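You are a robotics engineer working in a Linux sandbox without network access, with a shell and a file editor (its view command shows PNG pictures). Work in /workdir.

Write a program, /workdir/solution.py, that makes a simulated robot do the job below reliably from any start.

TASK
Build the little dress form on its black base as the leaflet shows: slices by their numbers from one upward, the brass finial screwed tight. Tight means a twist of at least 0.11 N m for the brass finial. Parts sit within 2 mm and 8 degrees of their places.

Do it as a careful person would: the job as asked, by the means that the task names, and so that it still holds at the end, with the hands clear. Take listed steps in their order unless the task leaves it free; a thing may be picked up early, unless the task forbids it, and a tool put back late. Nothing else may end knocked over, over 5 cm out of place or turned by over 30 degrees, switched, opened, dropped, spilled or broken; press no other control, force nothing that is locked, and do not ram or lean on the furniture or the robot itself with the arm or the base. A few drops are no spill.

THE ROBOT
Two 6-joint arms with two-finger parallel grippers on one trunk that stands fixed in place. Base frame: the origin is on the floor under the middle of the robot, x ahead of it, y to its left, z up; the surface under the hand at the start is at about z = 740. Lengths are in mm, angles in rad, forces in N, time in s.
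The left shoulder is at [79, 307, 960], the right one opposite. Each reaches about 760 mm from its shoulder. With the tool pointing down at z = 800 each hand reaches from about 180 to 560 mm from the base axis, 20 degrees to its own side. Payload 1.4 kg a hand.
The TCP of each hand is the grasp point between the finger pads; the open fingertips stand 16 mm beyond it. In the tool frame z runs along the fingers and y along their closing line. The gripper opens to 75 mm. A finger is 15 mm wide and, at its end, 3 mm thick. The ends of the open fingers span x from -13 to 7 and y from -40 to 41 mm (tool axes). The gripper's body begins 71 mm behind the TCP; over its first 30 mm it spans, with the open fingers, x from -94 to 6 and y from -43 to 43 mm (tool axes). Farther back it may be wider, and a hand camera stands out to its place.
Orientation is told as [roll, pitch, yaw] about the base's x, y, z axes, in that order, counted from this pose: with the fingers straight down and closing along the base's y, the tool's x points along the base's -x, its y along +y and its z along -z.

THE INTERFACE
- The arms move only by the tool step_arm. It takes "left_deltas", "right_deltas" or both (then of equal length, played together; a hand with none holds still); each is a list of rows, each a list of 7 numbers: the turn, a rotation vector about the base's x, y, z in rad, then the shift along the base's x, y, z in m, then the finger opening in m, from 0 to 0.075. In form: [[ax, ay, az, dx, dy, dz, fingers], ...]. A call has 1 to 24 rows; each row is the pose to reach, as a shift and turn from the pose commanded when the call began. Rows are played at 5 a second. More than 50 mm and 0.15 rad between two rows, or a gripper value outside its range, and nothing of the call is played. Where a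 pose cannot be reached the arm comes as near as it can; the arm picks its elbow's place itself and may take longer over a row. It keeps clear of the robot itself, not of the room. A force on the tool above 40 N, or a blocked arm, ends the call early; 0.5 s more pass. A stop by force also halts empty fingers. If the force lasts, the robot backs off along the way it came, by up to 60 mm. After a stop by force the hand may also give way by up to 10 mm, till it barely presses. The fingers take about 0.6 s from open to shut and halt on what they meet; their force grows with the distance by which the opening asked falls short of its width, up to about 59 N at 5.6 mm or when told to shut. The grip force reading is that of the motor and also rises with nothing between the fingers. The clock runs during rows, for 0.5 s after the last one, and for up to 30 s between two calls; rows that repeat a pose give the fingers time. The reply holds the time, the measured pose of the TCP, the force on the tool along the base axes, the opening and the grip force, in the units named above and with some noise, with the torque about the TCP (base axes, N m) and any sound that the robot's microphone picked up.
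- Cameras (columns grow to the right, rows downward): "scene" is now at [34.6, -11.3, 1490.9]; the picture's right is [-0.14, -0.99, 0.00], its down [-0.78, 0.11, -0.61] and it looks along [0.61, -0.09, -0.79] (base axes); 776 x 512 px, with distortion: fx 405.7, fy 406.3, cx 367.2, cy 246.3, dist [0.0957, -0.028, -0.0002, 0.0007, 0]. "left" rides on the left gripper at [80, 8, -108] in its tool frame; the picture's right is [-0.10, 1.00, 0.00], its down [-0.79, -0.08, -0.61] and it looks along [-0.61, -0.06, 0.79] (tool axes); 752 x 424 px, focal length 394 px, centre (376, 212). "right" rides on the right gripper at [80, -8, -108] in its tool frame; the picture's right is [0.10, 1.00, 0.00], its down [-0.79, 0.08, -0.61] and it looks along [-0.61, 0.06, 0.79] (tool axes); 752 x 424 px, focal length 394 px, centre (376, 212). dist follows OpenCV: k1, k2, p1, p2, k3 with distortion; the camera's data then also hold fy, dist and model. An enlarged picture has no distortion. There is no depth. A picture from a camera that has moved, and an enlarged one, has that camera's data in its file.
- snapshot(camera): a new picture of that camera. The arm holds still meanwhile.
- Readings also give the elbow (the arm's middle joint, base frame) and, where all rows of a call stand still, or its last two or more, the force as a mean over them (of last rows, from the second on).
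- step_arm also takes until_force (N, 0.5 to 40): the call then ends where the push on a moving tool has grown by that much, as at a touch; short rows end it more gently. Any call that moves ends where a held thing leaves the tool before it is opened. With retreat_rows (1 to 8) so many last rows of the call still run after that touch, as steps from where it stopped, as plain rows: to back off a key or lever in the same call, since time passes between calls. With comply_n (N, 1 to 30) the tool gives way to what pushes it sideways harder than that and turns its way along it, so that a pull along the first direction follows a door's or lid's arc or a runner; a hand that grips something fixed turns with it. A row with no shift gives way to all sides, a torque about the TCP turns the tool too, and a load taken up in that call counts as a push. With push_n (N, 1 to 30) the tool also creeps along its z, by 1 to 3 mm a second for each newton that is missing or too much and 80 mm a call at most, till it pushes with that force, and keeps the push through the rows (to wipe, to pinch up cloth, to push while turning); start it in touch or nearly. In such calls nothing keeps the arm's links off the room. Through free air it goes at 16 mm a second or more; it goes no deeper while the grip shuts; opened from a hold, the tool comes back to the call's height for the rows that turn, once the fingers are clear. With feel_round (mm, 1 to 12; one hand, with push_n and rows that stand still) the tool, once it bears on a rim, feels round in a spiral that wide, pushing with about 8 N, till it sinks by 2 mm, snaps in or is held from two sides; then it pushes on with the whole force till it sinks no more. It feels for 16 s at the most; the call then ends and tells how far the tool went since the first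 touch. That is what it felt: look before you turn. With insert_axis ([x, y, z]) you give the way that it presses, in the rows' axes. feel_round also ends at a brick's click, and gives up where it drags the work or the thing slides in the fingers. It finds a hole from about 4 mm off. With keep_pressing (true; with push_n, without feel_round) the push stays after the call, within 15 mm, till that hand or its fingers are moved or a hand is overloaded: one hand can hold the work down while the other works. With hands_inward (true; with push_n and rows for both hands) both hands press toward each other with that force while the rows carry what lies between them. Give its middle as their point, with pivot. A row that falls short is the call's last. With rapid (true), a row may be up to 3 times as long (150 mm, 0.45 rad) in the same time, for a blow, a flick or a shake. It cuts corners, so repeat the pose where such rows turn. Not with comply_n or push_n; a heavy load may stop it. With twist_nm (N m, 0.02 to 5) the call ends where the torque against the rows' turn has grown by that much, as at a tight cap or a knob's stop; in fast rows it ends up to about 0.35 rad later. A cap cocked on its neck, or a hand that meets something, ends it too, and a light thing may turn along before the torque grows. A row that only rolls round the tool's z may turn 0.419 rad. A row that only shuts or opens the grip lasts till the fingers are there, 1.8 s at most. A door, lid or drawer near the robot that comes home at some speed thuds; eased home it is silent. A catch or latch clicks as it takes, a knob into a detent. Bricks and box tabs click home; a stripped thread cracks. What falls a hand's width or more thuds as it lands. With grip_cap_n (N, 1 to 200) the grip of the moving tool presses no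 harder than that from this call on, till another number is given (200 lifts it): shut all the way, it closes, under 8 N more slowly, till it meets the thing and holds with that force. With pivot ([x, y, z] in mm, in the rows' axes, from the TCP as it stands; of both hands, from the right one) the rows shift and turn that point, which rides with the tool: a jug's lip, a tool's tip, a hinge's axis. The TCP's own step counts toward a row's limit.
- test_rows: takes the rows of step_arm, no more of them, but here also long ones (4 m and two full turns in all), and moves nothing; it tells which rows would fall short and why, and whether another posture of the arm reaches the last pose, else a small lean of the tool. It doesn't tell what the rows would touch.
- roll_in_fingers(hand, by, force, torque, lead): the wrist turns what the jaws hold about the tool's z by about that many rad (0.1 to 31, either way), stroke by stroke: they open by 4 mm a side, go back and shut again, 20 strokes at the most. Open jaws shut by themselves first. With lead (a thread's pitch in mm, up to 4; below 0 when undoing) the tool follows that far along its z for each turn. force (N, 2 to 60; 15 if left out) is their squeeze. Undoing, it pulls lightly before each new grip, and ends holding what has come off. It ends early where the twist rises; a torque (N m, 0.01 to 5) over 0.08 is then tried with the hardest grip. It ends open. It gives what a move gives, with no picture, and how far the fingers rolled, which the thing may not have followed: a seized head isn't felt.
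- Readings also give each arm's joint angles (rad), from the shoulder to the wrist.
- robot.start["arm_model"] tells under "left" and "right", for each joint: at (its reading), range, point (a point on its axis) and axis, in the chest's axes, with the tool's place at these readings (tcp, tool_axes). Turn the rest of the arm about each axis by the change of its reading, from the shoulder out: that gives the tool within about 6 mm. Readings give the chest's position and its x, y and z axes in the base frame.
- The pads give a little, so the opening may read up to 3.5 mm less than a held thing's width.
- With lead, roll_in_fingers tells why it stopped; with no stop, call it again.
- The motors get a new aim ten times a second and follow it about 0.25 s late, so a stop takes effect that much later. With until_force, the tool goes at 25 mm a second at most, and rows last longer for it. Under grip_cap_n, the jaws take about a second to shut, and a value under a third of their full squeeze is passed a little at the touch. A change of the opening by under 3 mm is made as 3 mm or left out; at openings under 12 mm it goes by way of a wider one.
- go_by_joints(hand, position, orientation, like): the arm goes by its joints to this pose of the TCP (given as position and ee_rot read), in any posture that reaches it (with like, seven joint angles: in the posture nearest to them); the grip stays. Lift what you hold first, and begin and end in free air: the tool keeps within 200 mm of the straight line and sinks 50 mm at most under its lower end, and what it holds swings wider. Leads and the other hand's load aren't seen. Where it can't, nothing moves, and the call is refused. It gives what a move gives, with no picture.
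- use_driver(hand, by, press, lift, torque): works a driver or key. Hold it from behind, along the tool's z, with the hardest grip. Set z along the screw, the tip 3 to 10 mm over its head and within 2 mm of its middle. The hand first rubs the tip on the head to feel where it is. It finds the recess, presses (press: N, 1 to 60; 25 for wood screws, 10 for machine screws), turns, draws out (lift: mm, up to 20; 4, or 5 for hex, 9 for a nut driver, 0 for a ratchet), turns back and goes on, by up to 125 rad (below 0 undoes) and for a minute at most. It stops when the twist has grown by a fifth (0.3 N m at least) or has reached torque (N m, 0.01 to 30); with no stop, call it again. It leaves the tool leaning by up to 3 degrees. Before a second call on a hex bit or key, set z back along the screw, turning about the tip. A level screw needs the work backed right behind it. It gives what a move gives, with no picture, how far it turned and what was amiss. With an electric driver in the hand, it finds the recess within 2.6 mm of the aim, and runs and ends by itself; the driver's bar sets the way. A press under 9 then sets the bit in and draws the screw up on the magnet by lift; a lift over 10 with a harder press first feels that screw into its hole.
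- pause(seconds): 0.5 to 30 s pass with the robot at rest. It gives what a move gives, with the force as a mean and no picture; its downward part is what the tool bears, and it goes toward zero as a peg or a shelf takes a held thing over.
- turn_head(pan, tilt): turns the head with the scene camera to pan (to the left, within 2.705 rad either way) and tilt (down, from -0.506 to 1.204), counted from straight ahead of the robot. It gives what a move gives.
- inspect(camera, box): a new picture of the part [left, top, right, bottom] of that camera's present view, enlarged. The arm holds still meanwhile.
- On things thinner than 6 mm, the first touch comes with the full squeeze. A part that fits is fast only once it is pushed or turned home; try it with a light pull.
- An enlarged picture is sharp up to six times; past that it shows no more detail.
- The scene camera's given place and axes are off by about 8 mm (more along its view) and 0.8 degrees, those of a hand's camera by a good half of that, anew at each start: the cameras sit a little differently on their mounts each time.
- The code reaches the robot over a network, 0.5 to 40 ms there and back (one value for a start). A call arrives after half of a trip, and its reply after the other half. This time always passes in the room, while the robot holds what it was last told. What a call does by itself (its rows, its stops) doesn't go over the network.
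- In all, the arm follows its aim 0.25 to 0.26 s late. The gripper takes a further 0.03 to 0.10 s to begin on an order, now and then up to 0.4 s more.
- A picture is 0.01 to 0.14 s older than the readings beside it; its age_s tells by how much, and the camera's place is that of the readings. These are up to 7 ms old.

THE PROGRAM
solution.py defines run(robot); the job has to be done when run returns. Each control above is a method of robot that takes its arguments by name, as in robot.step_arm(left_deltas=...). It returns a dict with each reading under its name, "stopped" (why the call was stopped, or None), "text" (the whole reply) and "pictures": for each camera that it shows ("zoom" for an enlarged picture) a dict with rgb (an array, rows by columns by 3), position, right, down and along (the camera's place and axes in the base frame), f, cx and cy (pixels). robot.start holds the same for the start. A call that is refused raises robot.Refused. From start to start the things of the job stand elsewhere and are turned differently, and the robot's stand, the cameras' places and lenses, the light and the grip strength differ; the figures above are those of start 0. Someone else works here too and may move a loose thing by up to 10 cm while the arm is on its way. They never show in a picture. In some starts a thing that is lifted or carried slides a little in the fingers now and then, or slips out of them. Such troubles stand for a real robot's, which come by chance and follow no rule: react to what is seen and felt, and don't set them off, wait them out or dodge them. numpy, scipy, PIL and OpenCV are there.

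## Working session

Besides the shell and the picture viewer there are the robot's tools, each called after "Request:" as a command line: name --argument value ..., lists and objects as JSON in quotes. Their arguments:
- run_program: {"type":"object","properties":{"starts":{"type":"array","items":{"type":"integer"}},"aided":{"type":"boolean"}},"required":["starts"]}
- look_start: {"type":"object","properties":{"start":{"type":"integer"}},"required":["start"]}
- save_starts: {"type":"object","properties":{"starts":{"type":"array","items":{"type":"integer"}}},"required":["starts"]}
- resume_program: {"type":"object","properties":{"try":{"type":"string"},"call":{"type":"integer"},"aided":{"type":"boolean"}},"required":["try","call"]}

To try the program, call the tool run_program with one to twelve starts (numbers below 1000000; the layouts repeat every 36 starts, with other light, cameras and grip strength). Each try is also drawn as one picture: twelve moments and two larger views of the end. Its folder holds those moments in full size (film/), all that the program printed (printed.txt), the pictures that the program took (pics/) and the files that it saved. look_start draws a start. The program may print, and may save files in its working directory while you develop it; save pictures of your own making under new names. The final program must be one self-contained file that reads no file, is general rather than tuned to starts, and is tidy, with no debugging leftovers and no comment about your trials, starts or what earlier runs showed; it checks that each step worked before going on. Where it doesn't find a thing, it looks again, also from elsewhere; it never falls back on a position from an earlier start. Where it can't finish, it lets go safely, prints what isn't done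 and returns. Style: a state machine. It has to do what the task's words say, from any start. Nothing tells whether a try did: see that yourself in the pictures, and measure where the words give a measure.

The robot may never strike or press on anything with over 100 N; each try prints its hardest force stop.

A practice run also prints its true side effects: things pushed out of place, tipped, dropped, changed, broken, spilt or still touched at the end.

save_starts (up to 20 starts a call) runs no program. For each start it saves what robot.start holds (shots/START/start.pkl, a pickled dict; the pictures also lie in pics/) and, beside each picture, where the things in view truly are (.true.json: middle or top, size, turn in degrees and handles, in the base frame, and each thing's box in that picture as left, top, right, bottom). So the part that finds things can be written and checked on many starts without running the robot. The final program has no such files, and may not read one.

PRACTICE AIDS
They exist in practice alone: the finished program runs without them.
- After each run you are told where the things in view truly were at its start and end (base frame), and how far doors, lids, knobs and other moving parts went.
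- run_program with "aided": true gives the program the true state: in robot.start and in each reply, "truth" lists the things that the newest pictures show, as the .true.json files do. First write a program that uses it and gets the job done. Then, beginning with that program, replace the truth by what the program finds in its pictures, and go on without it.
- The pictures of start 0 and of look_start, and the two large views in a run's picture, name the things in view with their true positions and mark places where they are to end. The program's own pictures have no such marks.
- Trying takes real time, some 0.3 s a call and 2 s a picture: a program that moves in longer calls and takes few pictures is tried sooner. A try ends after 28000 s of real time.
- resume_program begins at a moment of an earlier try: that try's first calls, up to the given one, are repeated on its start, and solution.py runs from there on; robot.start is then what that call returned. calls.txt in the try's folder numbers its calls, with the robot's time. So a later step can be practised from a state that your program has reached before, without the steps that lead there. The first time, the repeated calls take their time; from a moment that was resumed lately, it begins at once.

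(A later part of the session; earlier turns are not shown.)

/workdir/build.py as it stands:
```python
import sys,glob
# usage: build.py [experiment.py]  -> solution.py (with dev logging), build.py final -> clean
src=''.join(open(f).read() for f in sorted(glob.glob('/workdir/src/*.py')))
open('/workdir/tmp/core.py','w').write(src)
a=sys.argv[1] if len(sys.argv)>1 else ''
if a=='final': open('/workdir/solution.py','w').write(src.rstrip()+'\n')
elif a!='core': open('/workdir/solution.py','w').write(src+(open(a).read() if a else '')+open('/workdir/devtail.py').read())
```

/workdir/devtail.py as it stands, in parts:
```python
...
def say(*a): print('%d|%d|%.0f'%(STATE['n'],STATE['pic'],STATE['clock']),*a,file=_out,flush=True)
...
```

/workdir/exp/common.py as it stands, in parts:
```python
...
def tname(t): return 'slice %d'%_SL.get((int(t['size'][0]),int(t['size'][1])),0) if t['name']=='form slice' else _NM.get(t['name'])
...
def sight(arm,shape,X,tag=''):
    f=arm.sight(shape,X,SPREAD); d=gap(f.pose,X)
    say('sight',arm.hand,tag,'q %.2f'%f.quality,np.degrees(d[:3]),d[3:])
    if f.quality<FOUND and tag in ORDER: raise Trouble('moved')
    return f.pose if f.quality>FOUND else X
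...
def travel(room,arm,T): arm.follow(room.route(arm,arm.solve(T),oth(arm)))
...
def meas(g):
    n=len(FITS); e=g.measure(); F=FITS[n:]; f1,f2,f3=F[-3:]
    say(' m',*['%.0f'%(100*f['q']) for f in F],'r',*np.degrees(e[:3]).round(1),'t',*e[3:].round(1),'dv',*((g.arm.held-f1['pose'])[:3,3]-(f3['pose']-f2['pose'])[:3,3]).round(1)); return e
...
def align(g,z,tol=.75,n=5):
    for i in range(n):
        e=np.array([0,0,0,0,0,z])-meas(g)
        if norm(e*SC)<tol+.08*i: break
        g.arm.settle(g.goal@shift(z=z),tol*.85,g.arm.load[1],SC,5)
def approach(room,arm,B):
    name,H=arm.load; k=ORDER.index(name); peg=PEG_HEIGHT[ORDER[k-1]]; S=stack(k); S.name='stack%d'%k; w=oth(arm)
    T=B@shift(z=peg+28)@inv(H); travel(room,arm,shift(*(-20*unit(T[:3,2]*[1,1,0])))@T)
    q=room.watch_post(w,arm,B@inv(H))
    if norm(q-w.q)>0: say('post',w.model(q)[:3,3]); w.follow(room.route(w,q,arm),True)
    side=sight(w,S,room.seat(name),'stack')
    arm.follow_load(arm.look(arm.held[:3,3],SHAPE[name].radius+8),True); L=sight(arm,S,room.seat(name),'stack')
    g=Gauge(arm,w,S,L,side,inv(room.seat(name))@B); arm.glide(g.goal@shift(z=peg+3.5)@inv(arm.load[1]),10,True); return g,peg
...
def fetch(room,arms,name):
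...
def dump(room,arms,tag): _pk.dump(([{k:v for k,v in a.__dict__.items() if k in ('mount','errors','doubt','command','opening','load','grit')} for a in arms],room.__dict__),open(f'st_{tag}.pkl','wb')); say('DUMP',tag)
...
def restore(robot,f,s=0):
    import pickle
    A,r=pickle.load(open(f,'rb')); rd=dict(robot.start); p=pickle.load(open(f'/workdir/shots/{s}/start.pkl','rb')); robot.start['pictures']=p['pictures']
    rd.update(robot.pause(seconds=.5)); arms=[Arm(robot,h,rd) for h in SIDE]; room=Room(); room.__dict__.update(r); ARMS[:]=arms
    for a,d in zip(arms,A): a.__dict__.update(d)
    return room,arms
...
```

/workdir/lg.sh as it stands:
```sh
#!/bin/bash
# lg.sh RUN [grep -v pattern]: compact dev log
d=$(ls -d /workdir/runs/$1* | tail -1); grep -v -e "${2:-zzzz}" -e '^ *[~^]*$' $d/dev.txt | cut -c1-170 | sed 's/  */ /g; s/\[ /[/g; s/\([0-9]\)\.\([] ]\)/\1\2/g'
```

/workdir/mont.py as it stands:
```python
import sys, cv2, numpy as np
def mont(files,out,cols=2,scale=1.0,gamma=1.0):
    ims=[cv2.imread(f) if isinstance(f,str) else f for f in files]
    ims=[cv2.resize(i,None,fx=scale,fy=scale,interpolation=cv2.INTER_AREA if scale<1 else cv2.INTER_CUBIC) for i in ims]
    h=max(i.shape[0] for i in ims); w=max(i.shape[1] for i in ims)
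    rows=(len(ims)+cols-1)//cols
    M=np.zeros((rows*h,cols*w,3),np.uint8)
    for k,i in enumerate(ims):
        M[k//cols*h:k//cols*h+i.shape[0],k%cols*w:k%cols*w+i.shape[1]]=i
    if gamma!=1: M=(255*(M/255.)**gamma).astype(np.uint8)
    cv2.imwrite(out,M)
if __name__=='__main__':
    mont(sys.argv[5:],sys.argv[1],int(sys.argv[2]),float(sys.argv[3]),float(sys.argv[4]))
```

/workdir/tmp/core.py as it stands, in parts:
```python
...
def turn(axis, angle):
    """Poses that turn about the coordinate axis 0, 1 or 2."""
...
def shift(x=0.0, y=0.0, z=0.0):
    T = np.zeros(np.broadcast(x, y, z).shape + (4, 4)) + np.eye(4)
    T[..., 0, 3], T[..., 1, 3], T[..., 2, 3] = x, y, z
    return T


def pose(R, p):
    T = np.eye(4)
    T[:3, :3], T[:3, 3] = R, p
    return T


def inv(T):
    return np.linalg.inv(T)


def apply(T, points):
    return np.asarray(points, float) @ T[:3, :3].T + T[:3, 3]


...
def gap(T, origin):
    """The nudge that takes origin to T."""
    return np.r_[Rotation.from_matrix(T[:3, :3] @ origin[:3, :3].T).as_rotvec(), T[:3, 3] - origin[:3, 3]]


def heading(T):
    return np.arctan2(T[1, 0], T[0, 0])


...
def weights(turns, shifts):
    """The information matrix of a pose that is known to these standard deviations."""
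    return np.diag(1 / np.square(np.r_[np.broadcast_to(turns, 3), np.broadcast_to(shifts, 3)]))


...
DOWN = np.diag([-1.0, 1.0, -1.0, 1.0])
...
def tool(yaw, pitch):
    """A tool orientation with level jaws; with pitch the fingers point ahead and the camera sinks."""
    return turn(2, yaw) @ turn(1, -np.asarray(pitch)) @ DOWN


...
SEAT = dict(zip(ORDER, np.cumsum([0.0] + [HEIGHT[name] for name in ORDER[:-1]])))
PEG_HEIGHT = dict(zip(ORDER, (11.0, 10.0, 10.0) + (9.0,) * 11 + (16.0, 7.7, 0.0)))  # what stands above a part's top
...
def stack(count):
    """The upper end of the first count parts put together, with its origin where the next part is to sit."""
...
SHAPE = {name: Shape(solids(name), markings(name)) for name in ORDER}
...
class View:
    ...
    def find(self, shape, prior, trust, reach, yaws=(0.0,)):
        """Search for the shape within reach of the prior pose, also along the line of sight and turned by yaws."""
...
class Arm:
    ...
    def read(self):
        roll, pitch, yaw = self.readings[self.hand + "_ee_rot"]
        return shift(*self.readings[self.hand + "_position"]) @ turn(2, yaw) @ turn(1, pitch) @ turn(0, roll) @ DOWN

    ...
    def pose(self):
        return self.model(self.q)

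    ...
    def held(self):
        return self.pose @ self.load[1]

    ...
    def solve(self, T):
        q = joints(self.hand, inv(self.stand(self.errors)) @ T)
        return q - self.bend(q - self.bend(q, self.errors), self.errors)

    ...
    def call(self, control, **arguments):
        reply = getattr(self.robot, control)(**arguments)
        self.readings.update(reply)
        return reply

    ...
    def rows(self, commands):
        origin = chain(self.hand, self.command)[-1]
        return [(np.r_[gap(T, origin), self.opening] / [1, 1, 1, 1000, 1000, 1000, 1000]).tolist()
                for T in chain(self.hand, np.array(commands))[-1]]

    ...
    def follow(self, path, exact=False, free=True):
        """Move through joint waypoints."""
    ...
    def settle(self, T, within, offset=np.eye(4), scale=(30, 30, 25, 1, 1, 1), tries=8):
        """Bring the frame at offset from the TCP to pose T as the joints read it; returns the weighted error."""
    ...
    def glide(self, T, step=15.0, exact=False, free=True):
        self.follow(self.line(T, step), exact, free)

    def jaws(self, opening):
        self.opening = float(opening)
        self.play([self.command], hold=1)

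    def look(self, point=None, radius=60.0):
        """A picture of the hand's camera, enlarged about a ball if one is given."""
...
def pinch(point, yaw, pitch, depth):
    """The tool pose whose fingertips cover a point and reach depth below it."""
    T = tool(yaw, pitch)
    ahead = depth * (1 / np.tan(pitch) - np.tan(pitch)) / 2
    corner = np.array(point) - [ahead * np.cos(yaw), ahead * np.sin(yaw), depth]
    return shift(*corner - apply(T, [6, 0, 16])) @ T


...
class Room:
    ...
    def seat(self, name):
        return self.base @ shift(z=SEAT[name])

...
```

```bash
cd /workdir; ./lg.sh 019 'near\|settle'
```

```text
1|0|670 ===== finial right 0.0 90.0 True 0.9
3|1|676 sight right finial q 0.47 [-0.02 -0.04 -0.81] [-1.32 -0.83 0.01]
5|2|677 sight right finial q 0.58 [0.02 0.04 -0.15] [-0.68 -0.56 0.33]
9|3|681 width 20.9
11|4|682 inhand q 0.87 [0.21 -0.09 -0.09] [-2.89 -0.68 -1.65]
12|4|688 post [420 120 1052.43]
14|5|692 sight left stack q 0.38 [-0.12 -0.15 0.82] [1.08 0.75 -0.16]
16|7|692 sight right stack q 0.58 [0 -0.02 0.02] [-1.51 1.86 -0.53]
19|9|694 m 75 75 46 50 r -0.1 1.2 -0.0 t 0.7 1.0 10.5 dv -2.7 -0.9 -1.9
25|11|700 m 78 76 47 50 r -0.2 0.5 0.5 t -0.7 1.9 11.3 dv -2.2 -1.2 -1.7
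30|13|704 m 80 75 42 46 r -0.1 -0.3 -0.1 t 0.5 0.3 12.3 dv -2.1 -1.8 -1.0
30|13|704 TRUE over finl [493 -139 1057] y135 t1| disc [494 -139 1027] y-15 t0| neck [493 -139 1021] y-90 t0| sli9 [492 -139 982] y-89 t0| sli4 [496 -139 892] y-88
33|15|706 m 65 60 45 46 r -0.1 -0.7 -0.2 t 0.1 0.6 6.8 dv -0.9 -1.0 -0.6
33|15|706 TRUE down finl [494 -139 1051] y135 t1| disc [494 -139 1027] y-14 t1| neck [494 -139 1022] y-90 t1| sli9 [493 -139 982] y-89 t0| sli4 [496 -139 892] y-88
36|17|710 m 62 50 41 72 r -0.9 -0.6 -54.4 t 0.2 0.8 6.7 dv -1.4 0.1 -1.6
36|17|710 TRUE turned finl [495 -138 1051] y81 t1| disc [495 -138 1027] y-29 t1| neck [495 -139 1022] y-105 t1| sli9 [493 -139 982] y-99 t0| sli4 [496 -140 892] y-
39|18|712 gauge q 0.49 0.68 [0.04 2.1 -0.38] rise [-0.04 0.08 7.12]
39|18|712 TRUE free finl [494 -138 1051] y81 t0| disc [494 -138 1027] y-28 t0| neck [494 -138 1021] y-104 t0| sli9 [491 -138 982] y-99 t0| sli4 [495 -139 892] y-92
39|18|712 DUMP caught
42|19|718 gauge q 0.59 0.61 [-0.37 1.89 -0.41] rise [-0.05 0.03 6.54]
44|20|722 gauge q 0.55 0.52 [-0.93 -0.45 -0.59] rise [-0.1 0.03 6.4 ]
46|21|725 gauge q 0.53 0.54 [0.49 -0.28 -0.14] rise [0.03 -0.06 6.65]
48|21|728 off [-0.25 0.79 3.17]
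49|21|729 width 20.5
50|21|734 F [-6.8, -8.1, 0.3] [0.08, -0.01, 0.1]
51|22|734 TRUE held finl [498 -140 1051] y-30 t1| disc [497 -140 1027] y-32 t1| neck [497 -139 1022] y-109 t1| sli9 [495 -139 982] y-103 t1| sli4 [497 -139 892] y-
53|23|736 gauge q 0.43 0.64 [-0.46 3.65 -0.93] rise [0.07 0.19 6.42]
53|23|736 TRUE stroke 0 finl [494 -137 1050] y-30 t0| disc [494 -138 1027] y-32 t0| neck [494 -137 1021] y-108 t0| sli9 [492 -137 982] y-103 t0| sli4 [495 -139 892
55|24|741 gauge q 0.58 0.63 [0.68 -0.92 0.31] rise [0.05 -0.06 6.19]
57|24|744 off [0.62 0.71 -2.77]
58|24|745 width 20.1
59|24|750 F [-6.7, -9.2, 0.4] [0.12, 0.0, 0.13]
60|25|750 TRUE held finl [497 -140 1050] y-139 t1| disc [497 -140 1027] y-39 t1| neck [497 -139 1022] y-115 t1| sli9 [495 -139 982] y-109 t1| sli4 [496 -140 892] y
62|26|752 gauge q 0.54 0.74 [0.09 4.4 0.03] rise [-0.12 -0.02 5.76]
62|26|752 TRUE stroke 1 finl [495 -137 1050] y-138 t0| disc [495 -138 1027] y-38 t0| neck [495 -137 1021] y-114 t0| sli9 [493 -137 982] y-109 t0| sli4 [496 -139 89
64|27|757 gauge q 0.65 0.61 [2.06 -0.62 0.09] rise [-0.16 -0.03 6.07]
66|27|760 off [1.08 0.82 0.91]
67|27|761 width 20.1
68|27|766 F [-7.6, -8.2, -0.4] [0.1, -0.04, 0.13]
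69|28|766 TRUE held finl [497 -139 1050] y112 t1| disc [497 -139 1027] y-41 t1| neck [497 -139 1021] y-116 t1| sli9 [494 -138 982] y-110 t1| sli4 [496 -139 892] y-
71|29|767 gauge q 0.49 0.73 [-0.34 3.4 -0.2 ] rise [-0.03 0.16 5.46]
71|29|767 TRUE stroke 2 finl [495 -137 1050] y113 t0| disc [495 -138 1027] y-39 t0| neck [495 -137 1021] y-115 t0| sli9 [493 -137 982] y-110 t0| sli4 [496 -139 892
73|30|773 gauge q 0.58 0.61 [1.63 -0.8 -0.08] rise [-0.14 -0.05 5.8 ]
75|30|776 off [-0.33 1.38 0.32]
76|30|777 width 20.1
77|30|782 F [-7.3, -8.3, 0.4] [0.08, -0.03, 0.11]
78|31|782 TRUE held finl [498 -138 1050] y4 t1| disc [498 -139 1027] y-42 t1| neck [498 -138 1021] y-117 t1| sli9 [496 -138 982] y-111 t1| sli4 [497 -139 892] y-98
80|32|783 gauge q 0.47 0.73 [-0.49 2.98 -0.29] rise [0.04 0.21 5.23]
80|32|783 TRUE stroke 3 finl [495 -137 1049] y5 t0| disc [495 -138 1027] y-41 t0| neck [495 -137 1021] y-116 t0| sli9 [493 -137 982] y-111 t0| sli4 [496 -139 892] 
82|33|789 gauge q 0.61 0.61 [1.07 -1.07 0.18] rise [0.04 -0.1 5.39]
84|33|792 off [0.28 0.16 -2.56]
85|33|793 width 20.1
86|33|798 F [-7.5, -7.7, -0.3] [0.1, -0.03, 0.11]
87|34|798 TRUE held finl [497 -139 1049] y-104 t1| disc [497 -139 1027] y-42 t1| neck [497 -138 1021] y-118 t1| sli9 [495 -138 982] y-112 t1| sli4 [496 -139 892] y
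89|35|800 gauge q 0.48 0.69 [-0.18 2.76 -0.38] rise [0.01 0.21 4.98]
89|35|800 TRUE stroke 4 finl [496 -137 1049] y-104 t0| disc [495 -138 1027] y-42 t0| neck [496 -137 1021] y-117 t0| sli9 [493 -137 982] y-112 t0| sli4 [496 -139 89
89|35|800 DUMP five
89|35|800 real 236 cpu 7
```

```bash
cd /workdir
cat > exp/scr.py <<'E'
def tt(tag):
    T={tname(t):t for t in STATE['truth']}
    say('T',tag,*['%s %s y%d t%s|'%(k[0]+k[-1],np.array(T[k]['centre'],int)%100,T[k]['yaw'],T[k].get('tilt')) for k in ('finial','neck','slice 9','slice 4') if k in T])
PITCH=np.radians(55)
def hold(X,yaw): return shift(*X[:3,3])@pinch((0,0,8.5),yaw,PITCH,5.0)
def swing(a,X,y0,y1,step,drop=np.zeros(3),exact=False,free=True):
    n=int(abs(y1-y0)/step)+1
    a.follow(a.solve(np.array([shift(*drop*k/n)@hold(X,y0+(y1-y0)*k/n) for k in range(1,n+1)])),exact,free)
def gauge(room,a,S,rise,X):
    v=a.look(X[:3,3],36); v.covers.append((SHAPE['finial'],shift(z=rise)@X))
    f=v.find(S,X,weights([.01,.01,.05],2.5),7); v.covers[-1]=(S,f.pose)
    g=v.find(SHAPE['finial'],f.pose@shift(z=rise),weights(.01,[.3,.3,2]),3); d=gap(f.pose,X)
    say('gauge q %.2f %.2f'%(f.quality,g.quality),d[3:].round(1),'rise %.2f'%(g.pose-f.pose)[2,3])
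    return f.pose,(g.pose-f.pose)[2,3]
def steady(room,w):
    S=stack(16); S.name='stack16'; S9=stack(14); S9.name='stack14'; X=room.seat('neck'); up=SEAT['neck']-SEAT['slice 9']
    G=shift(z=12-up)@tool(0,np.radians(86))@shift(z=-4); w.opening=75.
    travel(room,w,X@G@shift(z=-90)); Y=sight(w,S9,X,'steady'); w.glide(Y@G@shift(z=-35)); Y=sight(w,S9,X,'steady')
    w.glide(Y@G,8,exact=True); v=w.look(apply(Y,S9.middle),60); f=v.find(S9,Y,weights([.008,.008,.02],1.5),5); say('in q %.2f'%f.quality,gap(f.pose,Y)); Y=f.pose
    say('settle',w.settle(Y@G,.8,tries=4),gap(w.pose,Y@G)[3:]); p=w.pose
    w.opening=0; w.call('step_arm',**{w.hand+'_deltas':w.rows([w.command]*4)},grip_cap_n=25); say('left width',w.width,gap(w.pose,p)[3:]); w.look(apply(Y,S9.middle),90); tt('steadied')
E
cat > exp/e6.py <<'E'
exec(open('/workdir/exp/common.py').read()); exec(open('/workdir/exp/scr.py').read())
def run(robot):
    room,arms=restore(robot,'/workdir/runs/018_start0/st_disc.pkl'); R,L=arms
    m=fetch(room,arms,'finial'); a=m.arm
    PEG_HEIGHT['disc']+=2.5; g,peg=approach(room,a,m.goal); align(g,peg+2.,.7); PEG_HEIGHT['disc']-=2.5; peg-=2.5; tt('over')
    e=g.error; a.glide(shift(*(np.array([0,0,peg-3])-e[3:]))@a.pose,2,True,False); meas(g); tt('down'); dump(room,arms,'down')
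    steady(room,L); dump(room,arms,'steady'); p0=L.pose
    P=shift(*a.held[:3,3]); T=a.pose
    a.follow(a.solve(np.array([shift(z=-k*.03)@P@turn(2,-k*.08)@inv(P)@T for k in range(1,13)])),True,False)
    a.jaws(a.width+20); a.load=None; a.glide(a.pose@shift(z=-12)); S=stack(16); S.name='stack16'
    X,rise=gauge(room,a,S,6.5,room.seat('finial')); tt('free'); dump(room,arms,'caught')
    hi,lo=np.radians([75,-30]); a.glide(hold(shift(z=rise)@X,hi),exact=True); drift=np.zeros(3)
    for i in range(6):
        X,rise=gauge(room,a,S,rise,X); G=shift(z=rise)@X; a.settle(hold(G,hi),1.2,tries=2); say('off',gap(a.pose,hold(G,hi))[3:])
        a.jaws(0); swing(a,G,hi,lo,.08,drift-[0,0,.3]); say('F',a.readings['right_wrist_force'],a.readings['right_torque'],'L',gap(L.pose,p0)[3:],np.degrees(gap(L.pose,p0)[2])); a.look(X[:3,3],90); tt('held')
        a.jaws(42); Y,rise=gauge(room,a,S,rise,X); tt('stroke %d'%i); e=gap(hold(shift(z=rise)@Y,lo),a.pose)[3:]; say('end err',e); drift+=.6*e
        swing(a,G,lo,hi,.12,exact=True)
    dump(room,arms,'five')
E
python3 build.py exp/e6.py
```

```text
(no output)
```

Request:
resume_program --try "018_start0" --call 717 --aided true

```text
start 0: the program ran to its end; ended at 818 s after 96 calls; force stops 0; side effects: df slice9 is still touched; df slice10 is still touched; df neck is still touched; picture: runs/020_start0/film.png
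truly, at the start (base frame, mm): bun foot middle [355.0, 180.0, 754.0], turned 77.0 degrees; turned stem middle [620.0, -130.0, 762.0], turned 95.0 degrees; hem plate middle [651.0, -12.0, 751.0], turned -91.0 degrees; form slice middle [466.0, -406.0, 753.0], turned -106.0 degrees; form slice middle [369.0, -82.0, 753.0], turned -100.0 degrees; form slice middle [365.0, -382.0, 753.0], turned -70.0 degrees; form slice middle [595.0, 202.0, 753.0], turned 13.0 degrees; form slice middle [478.0, -263.0, 753.0], turned -94.0 degrees; form slice middle [569.0, 67.0, 753.0], turned -72.0 degrees; form slice middle [707.0, -431.0, 753.0], turned -52.0 degrees; form slice middle [465.0, 22.0, 753.0], turned -75.0 degrees; form slice middle [366.0, -201.0, 753.0], turned -61.0 degrees; shoulder piece middle [432.0, 330.0, 753.0], turned 111.0 degrees; form neck middle [544.0, -349.0, 757.0], turned 169.0 degrees; neck disc middle [564.0, -6.0, 744.0], turned -88.0 degrees; brass finial middle [414.0, -568.0, 750.0], turned 67.0 degrees
truly, at the end (base frame, mm): bun foot middle [495.0, -140.0, 773.0], turned -89.0 degrees; turned stem middle [495.0, -141.0, 799.0], turned -89.0 degrees; hem plate middle [495.0, -141.0, 823.0], turned -89.0 degrees; form slice middle [496.0, -141.0, 839.0], turned -89.0 degrees; form slice middle [496.0, -141.0, 857.0], turned -89.0 degrees; form slice middle [496.0, -141.0, 874.0], turned -89.0 degrees; form slice middle [495.0, -142.0, 892.0], turned -89.0 degrees; form slice middle [494.0, -142.0, 910.0], turned -89.0 degrees; form slice middle [494.0, -142.0, 928.0], turned -89.0 degrees; form slice middle [491.0, -142.0, 946.0], turned -89.0 degrees; form slice middle [491.0, -143.0, 964.0], turned -88.0 degrees; form slice middle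 [493.0, -143.0, 982.0], turned -90.0 degrees; shoulder piece middle [493.0, -144.0, 1005.0], turned -91.0 degrees; form neck middle [488.0, -146.0, 1027.0], turned -90.0 degrees; neck disc middle [486.0, -147.0, 1033.0], turned -7.0 degrees; brass finial middle [483.0, -150.0, 1054.0], turned 154.0 degrees
```

```bash
cd /workdir; ./lg.sh 020 'near\| m \|sight right' | tail -n +5
```

```text
13|5|688 sight left stack q 0.44 [-0.2 0.14 0.05] [-0.33 -0.32 -0.37]
25|11|697 T over fl [93 62 56] y135 t0| nk [93 61 27] y-90 t0| s9 [92 61 82] y-89 t0| s4 [96 61 92] y-88 t0|
28|13|699 T down fl [93 62 51] y135 t1| nk [94 61 21] y-90 t1| s9 [92 61 82] y-89 t0| s4 [96 61 92] y-88 t0|
28|13|699 DUMP down
30|14|704 sight left steady q 0.32 [0.05 0.1 0.79] [-1.24 1.59 0.2 ]
32|15|705 sight left steady q 0.39 [0.09 0.26 1.03] [-2.54 -0.73 -0.87]
34|16|708 in q 0.44 [0 0 0.01 -1.99 -0.56 0.26]
35|16|709 settle 0.5467397474647029 [-0.05 0.3 -0.1 ]
36|16|712 left width 47.5 [-0.49 -0.41 0.39]
37|17|712 T steadied fl [93 62 51] y135 t1| nk [94 62 22] y-90 t1| s9 [92 61 82] y-89 t1| s4 [96 61 92] y-88 t0|
37|17|712 DUMP steady
41|18|718 gauge q 0.56 0.59 [-2 2.4 -1 ] rise 7.87
41|18|718 T free fl [92 62 52] y83 t3| nk [94 62 23] y-90 t3| s9 [94 62 83] y-88 t3| s4 [96 61 92] y-89 t0|
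41|18|718 DUMP caught
44|19|724 gauge q 0.43 0.50 [1.5 -2.3 2.1] rise 6.65
46|19|727 off [1.55 0.7 -0.63]
48|19|734 F [-6.8, -7.9, -4.1] [0.22, -0.04, 0.19] L [2.63 1.53 2.58] 0.5769377277129047
49|20|734 T held fl [93 60 57] y-22 t1| nk [94 60 28] y-90 t1| s9 [95 62 84] y-88 t4| s4 [97 62 92] y-89 t1|
51|21|735 gauge q 0.33 0.46 [1.8 4.7 -0.1] rise 6.81
51|21|735 T stroke 0 fl [93 62 53] y-20 t5| nk [96 64 24] y-88 t5| s9 [97 65 84] y-88 t4| s4 [99 63 92] y-89 t2|
51|21|735 end err [3.97 9.89 -4.49]
53|22|740 gauge q 0.47 0.41 [-5.8 -0.8 -0.1] rise 6.21
55|22|743 off [-0.38 0.48 -2.07]
57|22|749 F [-10.1, -10.0, -3.0] [0.9, -0.34, 0.91] L [0.66 9.47 5.73] -0.9879635272141704
58|23|749 T held fl [85 68 56] y-135 t6| nk [88 68 28] y-91 t6| s9 [91 71 86] y-91 t5| s4 [95 67 93] y-90 t3|
60|24|750 gauge q 0.27 0.35 [1.1 6.4 -0.6] rise 6.95
60|24|750 T stroke 1 fl [86 67 54] y-135 t10| nk [91 68 26] y-89 t10| s9 [95 69 85] y-90 t7| s4 [98 65 92] y-89 t2|
60|24|750 end err [2.7 7.69 -6.18]
62|25|756 gauge q 0.48 0.40 [-2.3 -0.2 -0.5] rise 6.59
64|25|758 off [0.9 0.84 -0.07]
66|25|765 F [-10.3, -11.7, -2.8] [0.92, -0.84, 1.22] L [1.62 10.37 9.25] -1.0520188466270104
67|26|765 T held fl [83 70 55] y115 t8| nk [87 69 27] y-91 t8| s9 [92 71 86] y-90 t6| s4 [96 67 93] y-89 t3|
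69|27|766 gauge q 0.19 0.35 [2.2 5.1 0.2] rise 6.00
69|27|766 T stroke 2 fl [82 65 55] y119 t20| nk [91 69 28] y-86 t20| s9 [97 72 85] y-89 t7| s4 [0 67 92] y-89 t3|
69|27|766 end err [5.79 4.55 -5.23]
71|28|772 gauge q 0.44 0.31 [0.4 -0.5 0.6] rise 5.75
72|28|773 off [-0.19 0.16 0.16]
74|28|780 F [-10.9, -12.6, 0.8] [1.01, -1.15, 1.6] L [2.15 12.49 11.9 ] -1.3014041415104436
75|29|780 T held fl [87 71 53] y7 t6| nk [90 71 25] y-91 t6| s9 [92 72 84] y-91 t1| s4 [95 67 93] y-90 t3|
77|30|781 gauge q 0.17 0.32 [2.2 4.3 -0.2] rise 6.12
77|30|781 T stroke 3 fl [86 63 54] y7 t20| nk [95 67 28] y-88 t20| s9 [0 71 84] y-90 t2| s4 [0 66 92] y-89 t3|
77|30|781 end err [3.87 3.67 -2.47]
79|31|787 gauge q 0.36 0.37 [2.3 -1 -0.6] rise 6.78
81|31|790 off [0.57 0.47 0.26]
83|31|796 F [-10.4, -13.7, -3.2] [0.99, -1.1, 1.7] L [7.97 15.24 13.4 ] -0.20079031695586638
84|32|796 T held fl [91 75 55] y-99 t11| nk [96 74 28] y-91 t11| s9 [99 74 82] y-91 t3| s4 [98 68 93] y-90 t4|
86|33|797 gauge q 0.16 0.18 [2.3 4.3 0.5] rise 6.52
86|33|797 T stroke 4 fl [92 67 55] y-97 t19| nk [0 71 28] y-87 t19| s9 [5 74 82] y-89 t4| s4 [2 68 93] y-89 t4|
86|33|797 end err [0.61 -0.82 -3.63]
88|34|802 gauge q 0.35 0.35 [0.1 1.2 -0.3] rise 5.92
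90|34|805 off [-0.38 0.15 -0.44]
92|34|812 F [-10.5, -11.5, -3.2] [0.76, -1.17, 1.75] L [7.06 15.84 13.27] -0.6562104034557996
93|35|812 T held fl [91 75 57] y153 t9| nk [95 74 29] y-93 t9| s9 [98 74 82] y-91 t3| s4 [97 68 93] y-90 t4|
95|36|813 gauge q 0.18 0.30 [2.2 4 2.3] rise 5.62
95|36|813 T stroke 5 fl [92 64 55] y155 t21| nk [1 70 30] y-87 t21| s9 [7 74 82] y-88 t4| s4 [3 68 93] y-89 t5|
95|36|813 end err [-0.36 1.34 -1.6 ]
96|36|818 DUMP five
96|36|818 real 522 cpu 7
```

```bash
cd /workdir; ./lg.sh 020 | sed -n 6,16p; python3 show.py 020 7 9 16 17 20r 23r c=3 s=.6
```

```text
9|3|681 width 20.9
11|4|682 inhand q 0.88 [0.25 -0.08 -0.11] [-2.89 0.16 -2.01]
13|5|688 sight left stack q 0.44 [-0.2 0.14 0.05] [-0.33 -0.32 -0.37]
15|7|688 sight right stack q 0.46 [0.06 0.05 -0.01] [-1.27 1.33 -0.23]
18|9|690 m 80 75 53 51 r -0.3 1.2 -0.0 t 1.1 1.0 12.0 dv -2.5 -2.1 -1.9
25|11|697 m 62 40 23 60 r -0.3 0.3 -0.2 t 0.2 0.4 11.1 dv -0.3 -0.6 -0.6
25|11|697 T over fl [93 62 56] y135 t0| nk [93 61 27] y-90 t0| s9 [92 61 82] y-89 t0| s4 [96 61 92] y-88 t0|
28|13|699 m 66 64 54 67 r -0.2 0.1 -0.2 t 0.0 0.2 6.6 dv -1.3 -1.7 -1.4
28|13|699 T down fl [93 62 51] y135 t1| nk [94 61 21] y-90 t1| s9 [92 61 82] y-89 t0| s4 [96 61 92] y-88 t0|
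28|13|699 DUMP down
30|14|704 sight left steady q 0.32 [0.05 0.1 0.79] [-1.24 1.59 0.2 ]
```

View /workdir/tmp/m1.png

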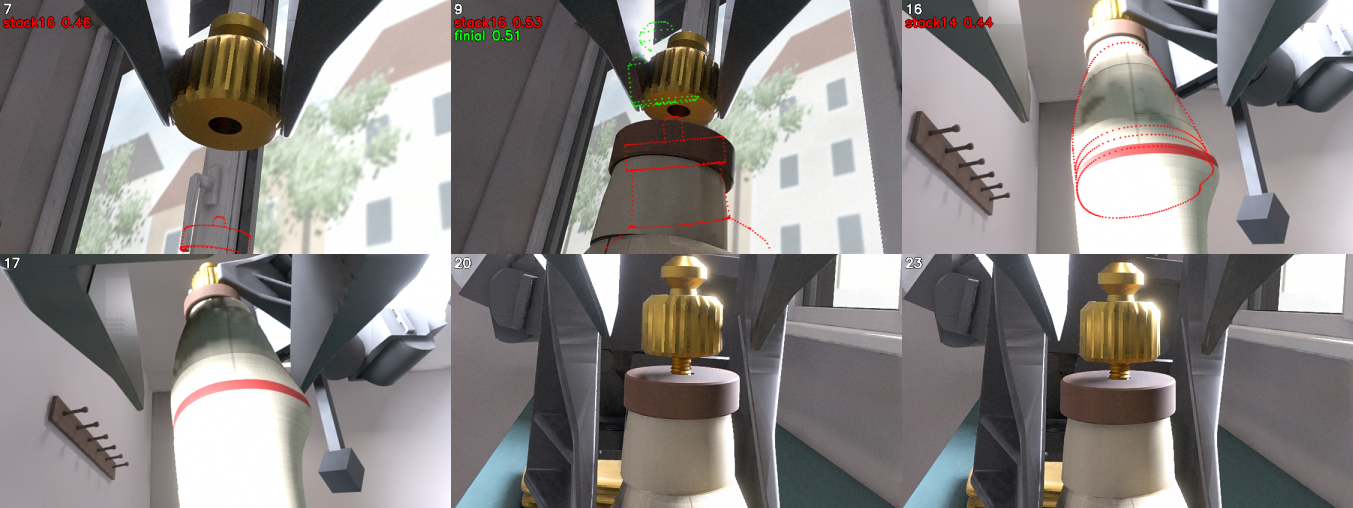

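View /workdir/runs/020_start0/film.png

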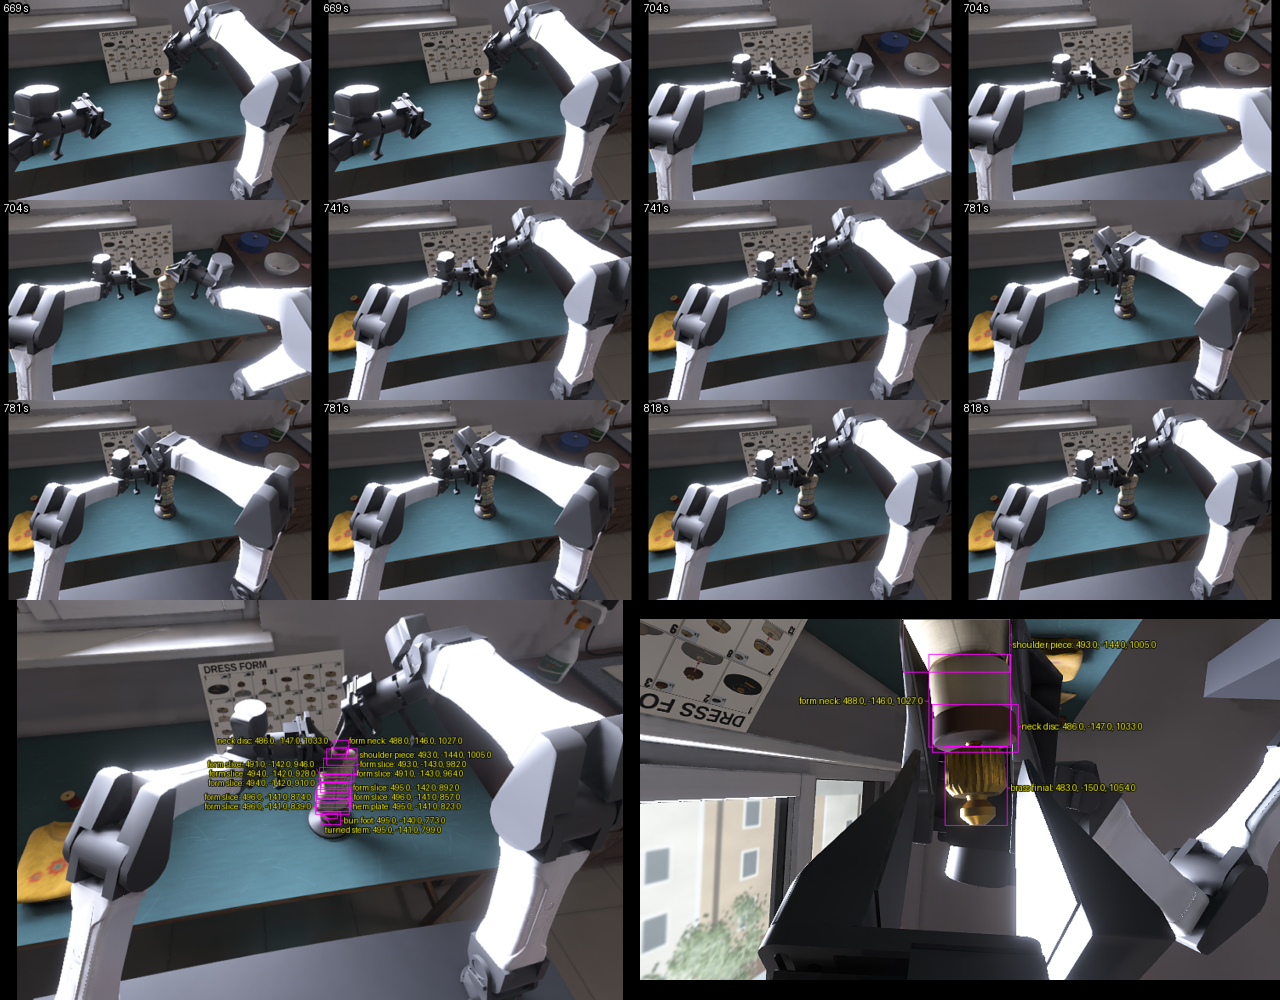

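```bash
cd /workdir; ls runs/020_start0/pics | head -8; ls runs/011_start0/pics | head -8
cat > exp/e7.py <<'E'
exec(open('/workdir/exp/common.py').read()); exec(open('/workdir/exp/scr.py').read())
def tt(tag):
    T={tname(t):t for t in STATE['truth']}
    say('T',tag,*['%s %s y%d t%s|'%(k[0]+k[-1],np.array(T[k]['centre'],int)%100,T[k]['yaw'],T[k].get('tilt')) for k in ('finial','neck','slice 4','foot') if k in T])
def stroke(a,X,y0,y1,step,drop,twist):
    n=int(abs(y1-y0)/step)+1; path=a.solve(np.array([shift(*drop*k/n)@hold(X,y0+(y1-y0)*k/n) for k in range(1,n+1)]))
    out=[]; pl=a.play; a.play=lambda c,hold=0: out.extend(c); a.follow(path); del a.play
    r=a.call('step_arm',right_deltas=a.rows(out),twist_nm=twist); a.command=out[-1]
    say('stroke',r['stopped'],'yaw %.0f'%np.degrees(heading(a.pose@DOWN)),'F',r['right_wrist_force'],r['right_torque'],r['right_gripper_force'])
    return r['stopped']
def run(robot):
    room,arms=restore(robot,'/workdir/runs/019_start0/st_five.pkl'); a,L=arms; S=stack(16); S.name='stack16'
    hi,lo=np.radians([75,-33]); X=room.seat('finial')@turn(2,-.45); rise=5; drift=np.array([-1.,2.5,0])
    for i in range(20):
        swing(a,shift(z=rise)@X,lo,hi,.12,exact=True); X,rise=gauge(room,a,S,rise,X); G=shift(z=rise)@X; a.settle(hold(G,hi),1.6,tries=1); tt(i)
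        if rise<1.2: dump(room,arms,'n%d'%i)
        a.opening=0; a.call('step_arm',right_deltas=a.rows([a.command]*2),grip_cap_n=12)
        st=stroke(a,G,hi,lo,.08,drift-[0,0,.3],.15)
        if st: a.look(X[:3,3],90); tt('held'); break
        a.jaws(42)
    a.call('step_arm',right_deltas=[[0,0,0,0,0,0,.042]]*2); a.look(X[:3,3],40); tt('open')
E
python3 build.py exp/e7.py
```

```text
770_zoom.json
770_zoom.png
773_zoom.json
773_zoom.png
775_zoom.json
775_zoom.png
777_zoom.json
777_zoom.png
000_left.json
000_left.png
000_right.json
000_right.png
000_scene.json
000_scene.png
002_zoom.json
002_zoom.png
```

Request:
resume_program --try "019_start0" --call 806 --aided true

```text
start 0: the program ran to its end; ended at 1076 s after 86 calls; force stops 0; side effects: none; picture: runs/021_start0/film.png
truly, at the start (base frame, mm): bun foot middle [355.0, 180.0, 754.0], turned 77.0 degrees; turned stem middle [620.0, -130.0, 762.0], turned 95.0 degrees; hem plate middle [651.0, -12.0, 751.0], turned -91.0 degrees; form slice middle [466.0, -406.0, 753.0], turned -106.0 degrees; form slice middle [369.0, -82.0, 753.0], turned -100.0 degrees; form slice middle [365.0, -382.0, 753.0], turned -70.0 degrees; form slice middle [595.0, 202.0, 753.0], turned 13.0 degrees; form slice middle [478.0, -263.0, 753.0], turned -94.0 degrees; form slice middle [569.0, 67.0, 753.0], turned -72.0 degrees; form slice middle [707.0, -431.0, 753.0], turned -52.0 degrees; form slice middle [465.0, 22.0, 753.0], turned -75.0 degrees; form slice middle [366.0, -201.0, 753.0], turned -61.0 degrees; shoulder piece middle [432.0, 330.0, 753.0], turned 111.0 degrees; form neck middle [544.0, -349.0, 757.0], turned 169.0 degrees; neck disc middle [564.0, -6.0, 744.0], turned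 -88.0 degrees; brass finial middle [414.0, -568.0, 750.0], turned 67.0 degrees
truly, at the end (base frame, mm): bun foot middle [495.0, -140.0, 773.0], turned -93.0 degrees; turned stem middle [495.0, -140.0, 799.0], turned -95.0 degrees; hem plate middle [495.0, -139.0, 822.0], turned -97.0 degrees; form slice middle [497.0, -139.0, 838.0], turned -100.0 degrees; form slice middle [498.0, -140.0, 856.0], turned -104.0 degrees; form slice middle [498.0, -140.0, 874.0], turned -101.0 degrees; form slice middle [497.0, -140.0, 892.0], turned -99.0 degrees; form slice middle [496.0, -139.0, 910.0], turned -101.0 degrees; form slice middle [495.0, -139.0, 928.0], turned -103.0 degrees; form slice middle [492.0, -138.0, 946.0], turned -102.0 degrees; form slice middle [493.0, -137.0, 964.0], turned -105.0 degrees; form slice middle [495.0, -137.0, 982.0], turned -108.0 degrees; shoulder piece middle [498.0, -138.0, 1000.0], turned -110.0 degrees; form neck middle [497.0, -138.0, 1021.0], turned -113.0 degrees; neck disc middle [497.0, -138.0, 1027.0], turned -50.0 degrees; brass finial middle [497.0, -138.0, 1045.0], turned 106.0 degrees
```

```bash
cd /workdir; ./lg.sh 021
```

```text
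4|1|807 gauge q 0.74 0.62 [1.4 -0.8 0.4] rise 5.05
5|1|808 T 0 fl [96 63 49] y-103 t0| nk [96 63 21] y-117 t0| s4 [96 61 92] y-98 t0| ft [95 60 73] y-91 t0|
7|1|818 stroke None yaw -31 F [-7.1, -7.6, 0.3] [0.09, -0.06, 0.12] 11.3
10|2|824 gauge q 0.77 0.64 [-0 0.3 0 ] rise 4.76
10|2|824 T 1 fl [96 63 49] y149 t0| nk [96 63 21] y-118 t0| s4 [96 61 92] y-99 t0| ft [95 60 73] y-91 t0|
12|2|835 stroke None yaw -31 F [-6.3, -7.9, -0.3] [0.13, -0.11, 0.12] 15.1
15|3|842 gauge q 0.76 0.67 [-0.4 0.1 -0.4] rise 4.50
15|3|842 T 2 fl [96 63 48] y42 t0| nk [95 63 21] y-118 t0| s4 [96 61 92] y-100 t0| ft [95 60 73] y-92 t0|
17|3|853 stroke None yaw -31 F [-6.2, -8.2, 0.0] [0.07, -0.03, 0.1] 15.1
20|4|860 gauge q 0.77 0.70 [-0.1 0.3 0.2] rise 4.22
20|4|860 T 3 fl [96 63 48] y-66 t0| nk [96 63 21] y-119 t0| s4 [96 61 92] y-100 t0| ft [95 60 73] y-92 t0|
22|4|869 stroke None yaw -31 F [-5.5, -8.6, -1.3] [0.09, -0.06, 0.11] 14.3
25|5|875 gauge q 0.77 0.68 [0.7 -0.7 0.3] rise 3.90
25|5|875 T 4 fl [96 63 48] y-175 t0| nk [96 63 21] y-119 t0| s4 [96 61 92] y-100 t0| ft [95 60 73] y-92 t0|
27|5|887 stroke None yaw -32 F [-7.0, -9.2, 0.2] [0.07, -0.05, 0.08] 15.0
30|6|894 gauge q 0.77 0.59 [-0.1 0.2 -0.2] rise 3.58
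30|6|894 T 5 fl [96 63 48] y78 t0| nk [96 63 21] y-120 t0| s4 [96 61 92] y-101 t0| ft [95 60 73] y-93 t0|
32|6|904 stroke None yaw -31 F [-7.2, -7.1, 0.5] [0.08, -0.06, 0.1] 15.2
35|7|911 gauge q 0.76 0.65 [0 -0.6 -0 ] rise 3.27
35|7|911 T 6 fl [96 63 47] y-30 t0| nk [96 63 21] y-120 t0| s4 [96 61 92] y-101 t0| ft [95 60 73] y-93 t0|
37|7|921 stroke None yaw -31 F [-6.1, -8.3, -0.7] [0.09, -0.05, 0.14] 7.2
40|8|927 gauge q 0.74 0.70 [-0.5 1.4 -0.1] rise 2.95
41|8|929 T 7 fl [96 63 47] y-137 t0| nk [96 63 21] y-120 t0| s4 [96 61 92] y-101 t0| ft [95 60 73] y-93 t0|
43|8|940 stroke None yaw -31 F [-6.2, -8.8, 0.1] [0.12, -0.06, 0.08] 13.7
46|9|947 gauge q 0.77 0.74 [0.4 -0.3 0.3] rise 2.66
46|9|947 T 8 fl [96 63 47] y114 t0| nk [96 63 21] y-120 t0| s4 [96 61 92] y-101 t0| ft [95 60 73] y-93 t0|
48|9|957 stroke None yaw -32 F [-6.5, -9.8, -0.6] [0.1, -0.08, 0.1] 7.3
51|10|963 gauge q 0.75 0.74 [-0.3 0.1 -0.1] rise 2.37
51|10|963 T 9 fl [96 63 46] y6 t0| nk [96 63 21] y-120 t0| s4 [96 61 92] y-102 t0| ft [95 60 73] y-93 t0|
53|10|973 stroke None yaw -31 F [-6.8, -9.2, -0.6] [0.12, -0.07, 0.12] 14.3
56|11|980 gauge q 0.77 0.66 [0.4 -0.2 -0.1] rise 2.08
56|11|980 T 10 fl [96 63 46] y-103 t0| nk [96 63 21] y-121 t0| s4 [96 61 92] y-102 t0| ft [95 60 73] y-93 t0|
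58|11|990 stroke None yaw -31 F [-5.7, -9.4, 0.4] [0.1, -0.06, 0.12] 15.1
61|12|997 gauge q 0.76 0.64 [-0 -0.1 0.1] rise 1.78
61|12|997 T 11 fl [96 63 46] y150 t0| nk [96 63 21] y-121 t0| s4 [96 61 92] y-102 t0| ft [95 60 73] y-93 t0|
63|12|1006 stroke None yaw -31 F [-7.0, -7.8, -0.8] [0.1, -0.04, 0.08] 14.8
66|13|1013 gauge q 0.76 0.68 [0.1 -0.4 -0.1] rise 1.46
66|13|1013 T 12 fl [96 63 45] y43 t0| nk [96 63 21] y-120 t0| s4 [96 61 92] y-102 t0| ft [95 60 73] y-93 t0|
68|13|1024 stroke None yaw -31 F [-6.7, -7.8, 0.3] [0.09, 0.0, 0.11] 13.9
71|14|1030 gauge q 0.75 0.70 [0.3 -0.7 -0 ] rise 1.19
71|14|1030 T 13 fl [96 63 45] y-66 t0| nk [96 63 21] y-121 t0| s4 [96 61 92] y-102 t0| ft [95 60 73] y-93 t0|
71|14|1030 DUMP n13
73|14|1041 stroke None yaw -31 F [-7.1, -8.9, 0.4] [0.11, -0.06, 0.07] 7.2
76|15|1047 gauge q 0.78 0.73 [-0.5 0.1 0.2] rise 0.86
76|15|1047 T 14 fl [96 63 45] y-172 t0| nk [96 63 21] y-120 t0| s4 [96 61 92] y-102 t0| ft [95 60 73] y-93 t0|
76|15|1047 DUMP n14
78|15|1060 stroke None yaw -31 F [-6.6, -7.8, -0.4] [0.1, -0.08, 0.2] 13.8
81|16|1066 gauge q 0.72 0.70 [0.7 -0.2 -0.1] rise 0.70
81|16|1066 T 15 fl [97 62 45] y107 t0| nk [97 62 21] y-117 t0| s4 [97 61 92] y-110 t0| ft [95 60 73] y-93 t0|
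81|16|1066 DUMP n15
83|16|1075 TEXT stopped in row 11 (right hand): the torque grew by the amount asked; the commanded pose is now the measured one
83|16|1075 stroke stopped in row 11 (right hand): the torque grew by the amount asked; the commanded pose is now the measured one yaw 32 F [-0.5, 0.7, -0.9] [-0.01, -0.1,
84|17|1075 T held fl [97 65 45] y68 t1| nk [97 65 21] y-150 t1| s4 [97 62 92] y-117 t1| ft [95 60 73] y-93 t0|
86|18|1076 T open fl [97 62 45] y106 t0| nk [97 62 21] y-113 t0| s4 [97 60 92] y-99 t0| ft [95 60 73] y-93 t0|
86|18|1076 real 714 cpu 5
```

```bash
cd /workdir
sed -i "s/def files(d): .*/def files(d):\n    fs=sorted(glob.glob(d+'\/pics\/*.png'),key=lambda f:int(os.path.basename(f).split('_')[0])); L=pickle.load(open(d+'\/log.pkl','rb'))[0]; n=sum(len(l['pics']) for l in L); return [None]+fs[-n:]/" show.py
cat > exp/e8.py <<'E'
exec(open('/workdir/exp/common.py').read()); exec(open('/workdir/exp/scr.py').read())
def tt(tag):
    T={tname(t):t for t in STATE['truth']}
    say('T',tag,*['%s %s y%d t%s|'%(k[0]+k[-1],np.array(T[k]['centre'],int)%100,T[k]['yaw'],T[k].get('tilt')) for k in ('finial','neck','slice 4','foot') if k in T],'rel',(T['finial']['yaw']-T['neck']['yaw'])%360)
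def run(robot):
    room,arms=restore(robot,'/workdir/runs/021_start0/st_n15.pkl'); a,L=arms; S=stack(16); S.name='stack16'
    hi,lo=np.radians([75,-33]); X=room.seat('finial')@turn(2,-.45); X,rise=gauge(room,a,S,.7,X); G=shift(z=rise)@X; drift=np.array([-1.,2.5,0])
    Y=np.radians([75,60,50,40,32,24,16,8,0,-10,-20,-33]); base=[]
    for y0,y1 in zip(Y,Y[1:]):
        swing(a,G,y0,y1,.08); r=a.call('pause',seconds=.6); base.append(r['right_torque'][2])
    say('base',base); swing(a,G,lo,hi,.12,exact=True); a.settle(hold(G,hi),1.2,tries=2)
    a.opening=0; a.call('step_arm',right_deltas=a.rows([a.command]*2),grip_cap_n=40)
    for y0,y1,b in zip(Y,Y[1:],base):
        swing(a,shift(*drift*(hi-y0)/(hi-lo))@G,y0,y1,.08,drift*(y0-y1)/(hi-lo)); r=a.call('pause',seconds=.6); a.look(X[:3,3],90)
        say('y %.0f %.1f'%(np.degrees(y1),np.degrees(heading(a.pose@DOWN))),'dT %.2f'%(r['right_torque'][2]-b),r['right_wrist_force']); tt('')
E
python3 build.py exp/e8.py
```

```text
(no output)
```

Request:
resume_program --try "021_start0" --call 887 --aided true

```text
start 0: the program ran to its end; ended at 1122 s after 59 calls; force stops 0; side effects: df finial is still touched; picture: runs/022_start0/film.png
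truly, at the start (base frame, mm): bun foot middle [355.0, 180.0, 754.0], turned 77.0 degrees; turned stem middle [620.0, -130.0, 762.0], turned 95.0 degrees; hem plate middle [651.0, -12.0, 751.0], turned -91.0 degrees; form slice middle [466.0, -406.0, 753.0], turned -106.0 degrees; form slice middle [369.0, -82.0, 753.0], turned -100.0 degrees; form slice middle [365.0, -382.0, 753.0], turned -70.0 degrees; form slice middle [595.0, 202.0, 753.0], turned 13.0 degrees; form slice middle [478.0, -263.0, 753.0], turned -94.0 degrees; form slice middle [569.0, 67.0, 753.0], turned -72.0 degrees; form slice middle [707.0, -431.0, 753.0], turned -52.0 degrees; form slice middle [465.0, 22.0, 753.0], turned -75.0 degrees; form slice middle [366.0, -201.0, 753.0], turned -61.0 degrees; shoulder piece middle [432.0, 330.0, 753.0], turned 111.0 degrees; form neck middle [544.0, -349.0, 757.0], turned 169.0 degrees; neck disc middle [564.0, -6.0, 744.0], turned -88.0 degrees; brass finial middle [414.0, -568.0, 750.0], turned 67.0 degrees
truly, at the end (base frame, mm): bun foot middle [495.0, -140.0, 773.0], turned -94.0 degrees; turned stem middle [495.0, -139.0, 799.0], turned -99.0 degrees; hem plate middle [495.0, -139.0, 823.0], turned -103.0 degrees; form slice middle [497.0, -139.0, 838.0], turned -108.0 degrees; form slice middle [497.0, -139.0, 856.0], turned -113.0 degrees; form slice middle [497.0, -139.0, 874.0], turned -118.0 degrees; form slice middle [497.0, -139.0, 892.0], turned -124.0 degrees; form slice middle [496.0, -138.0, 910.0], turned -130.0 degrees; form slice middle [496.0, -137.0, 928.0], turned -135.0 degrees; form slice middle [494.0, -135.0, 946.0], turned -141.0 degrees; form slice middle [495.0, -135.0, 964.0], turned -147.0 degrees; form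 slice middle [496.0, -136.0, 982.0], turned -152.0 degrees; shoulder piece middle [498.0, -139.0, 1000.0], turned -158.0 degrees; form neck middle [497.0, -138.0, 1021.0], turned -163.0 degrees; neck disc middle [496.0, -138.0, 1027.0], turned -100.0 degrees; brass finial middle [497.0, -138.0, 1045.0], turned 19.0 degrees
```

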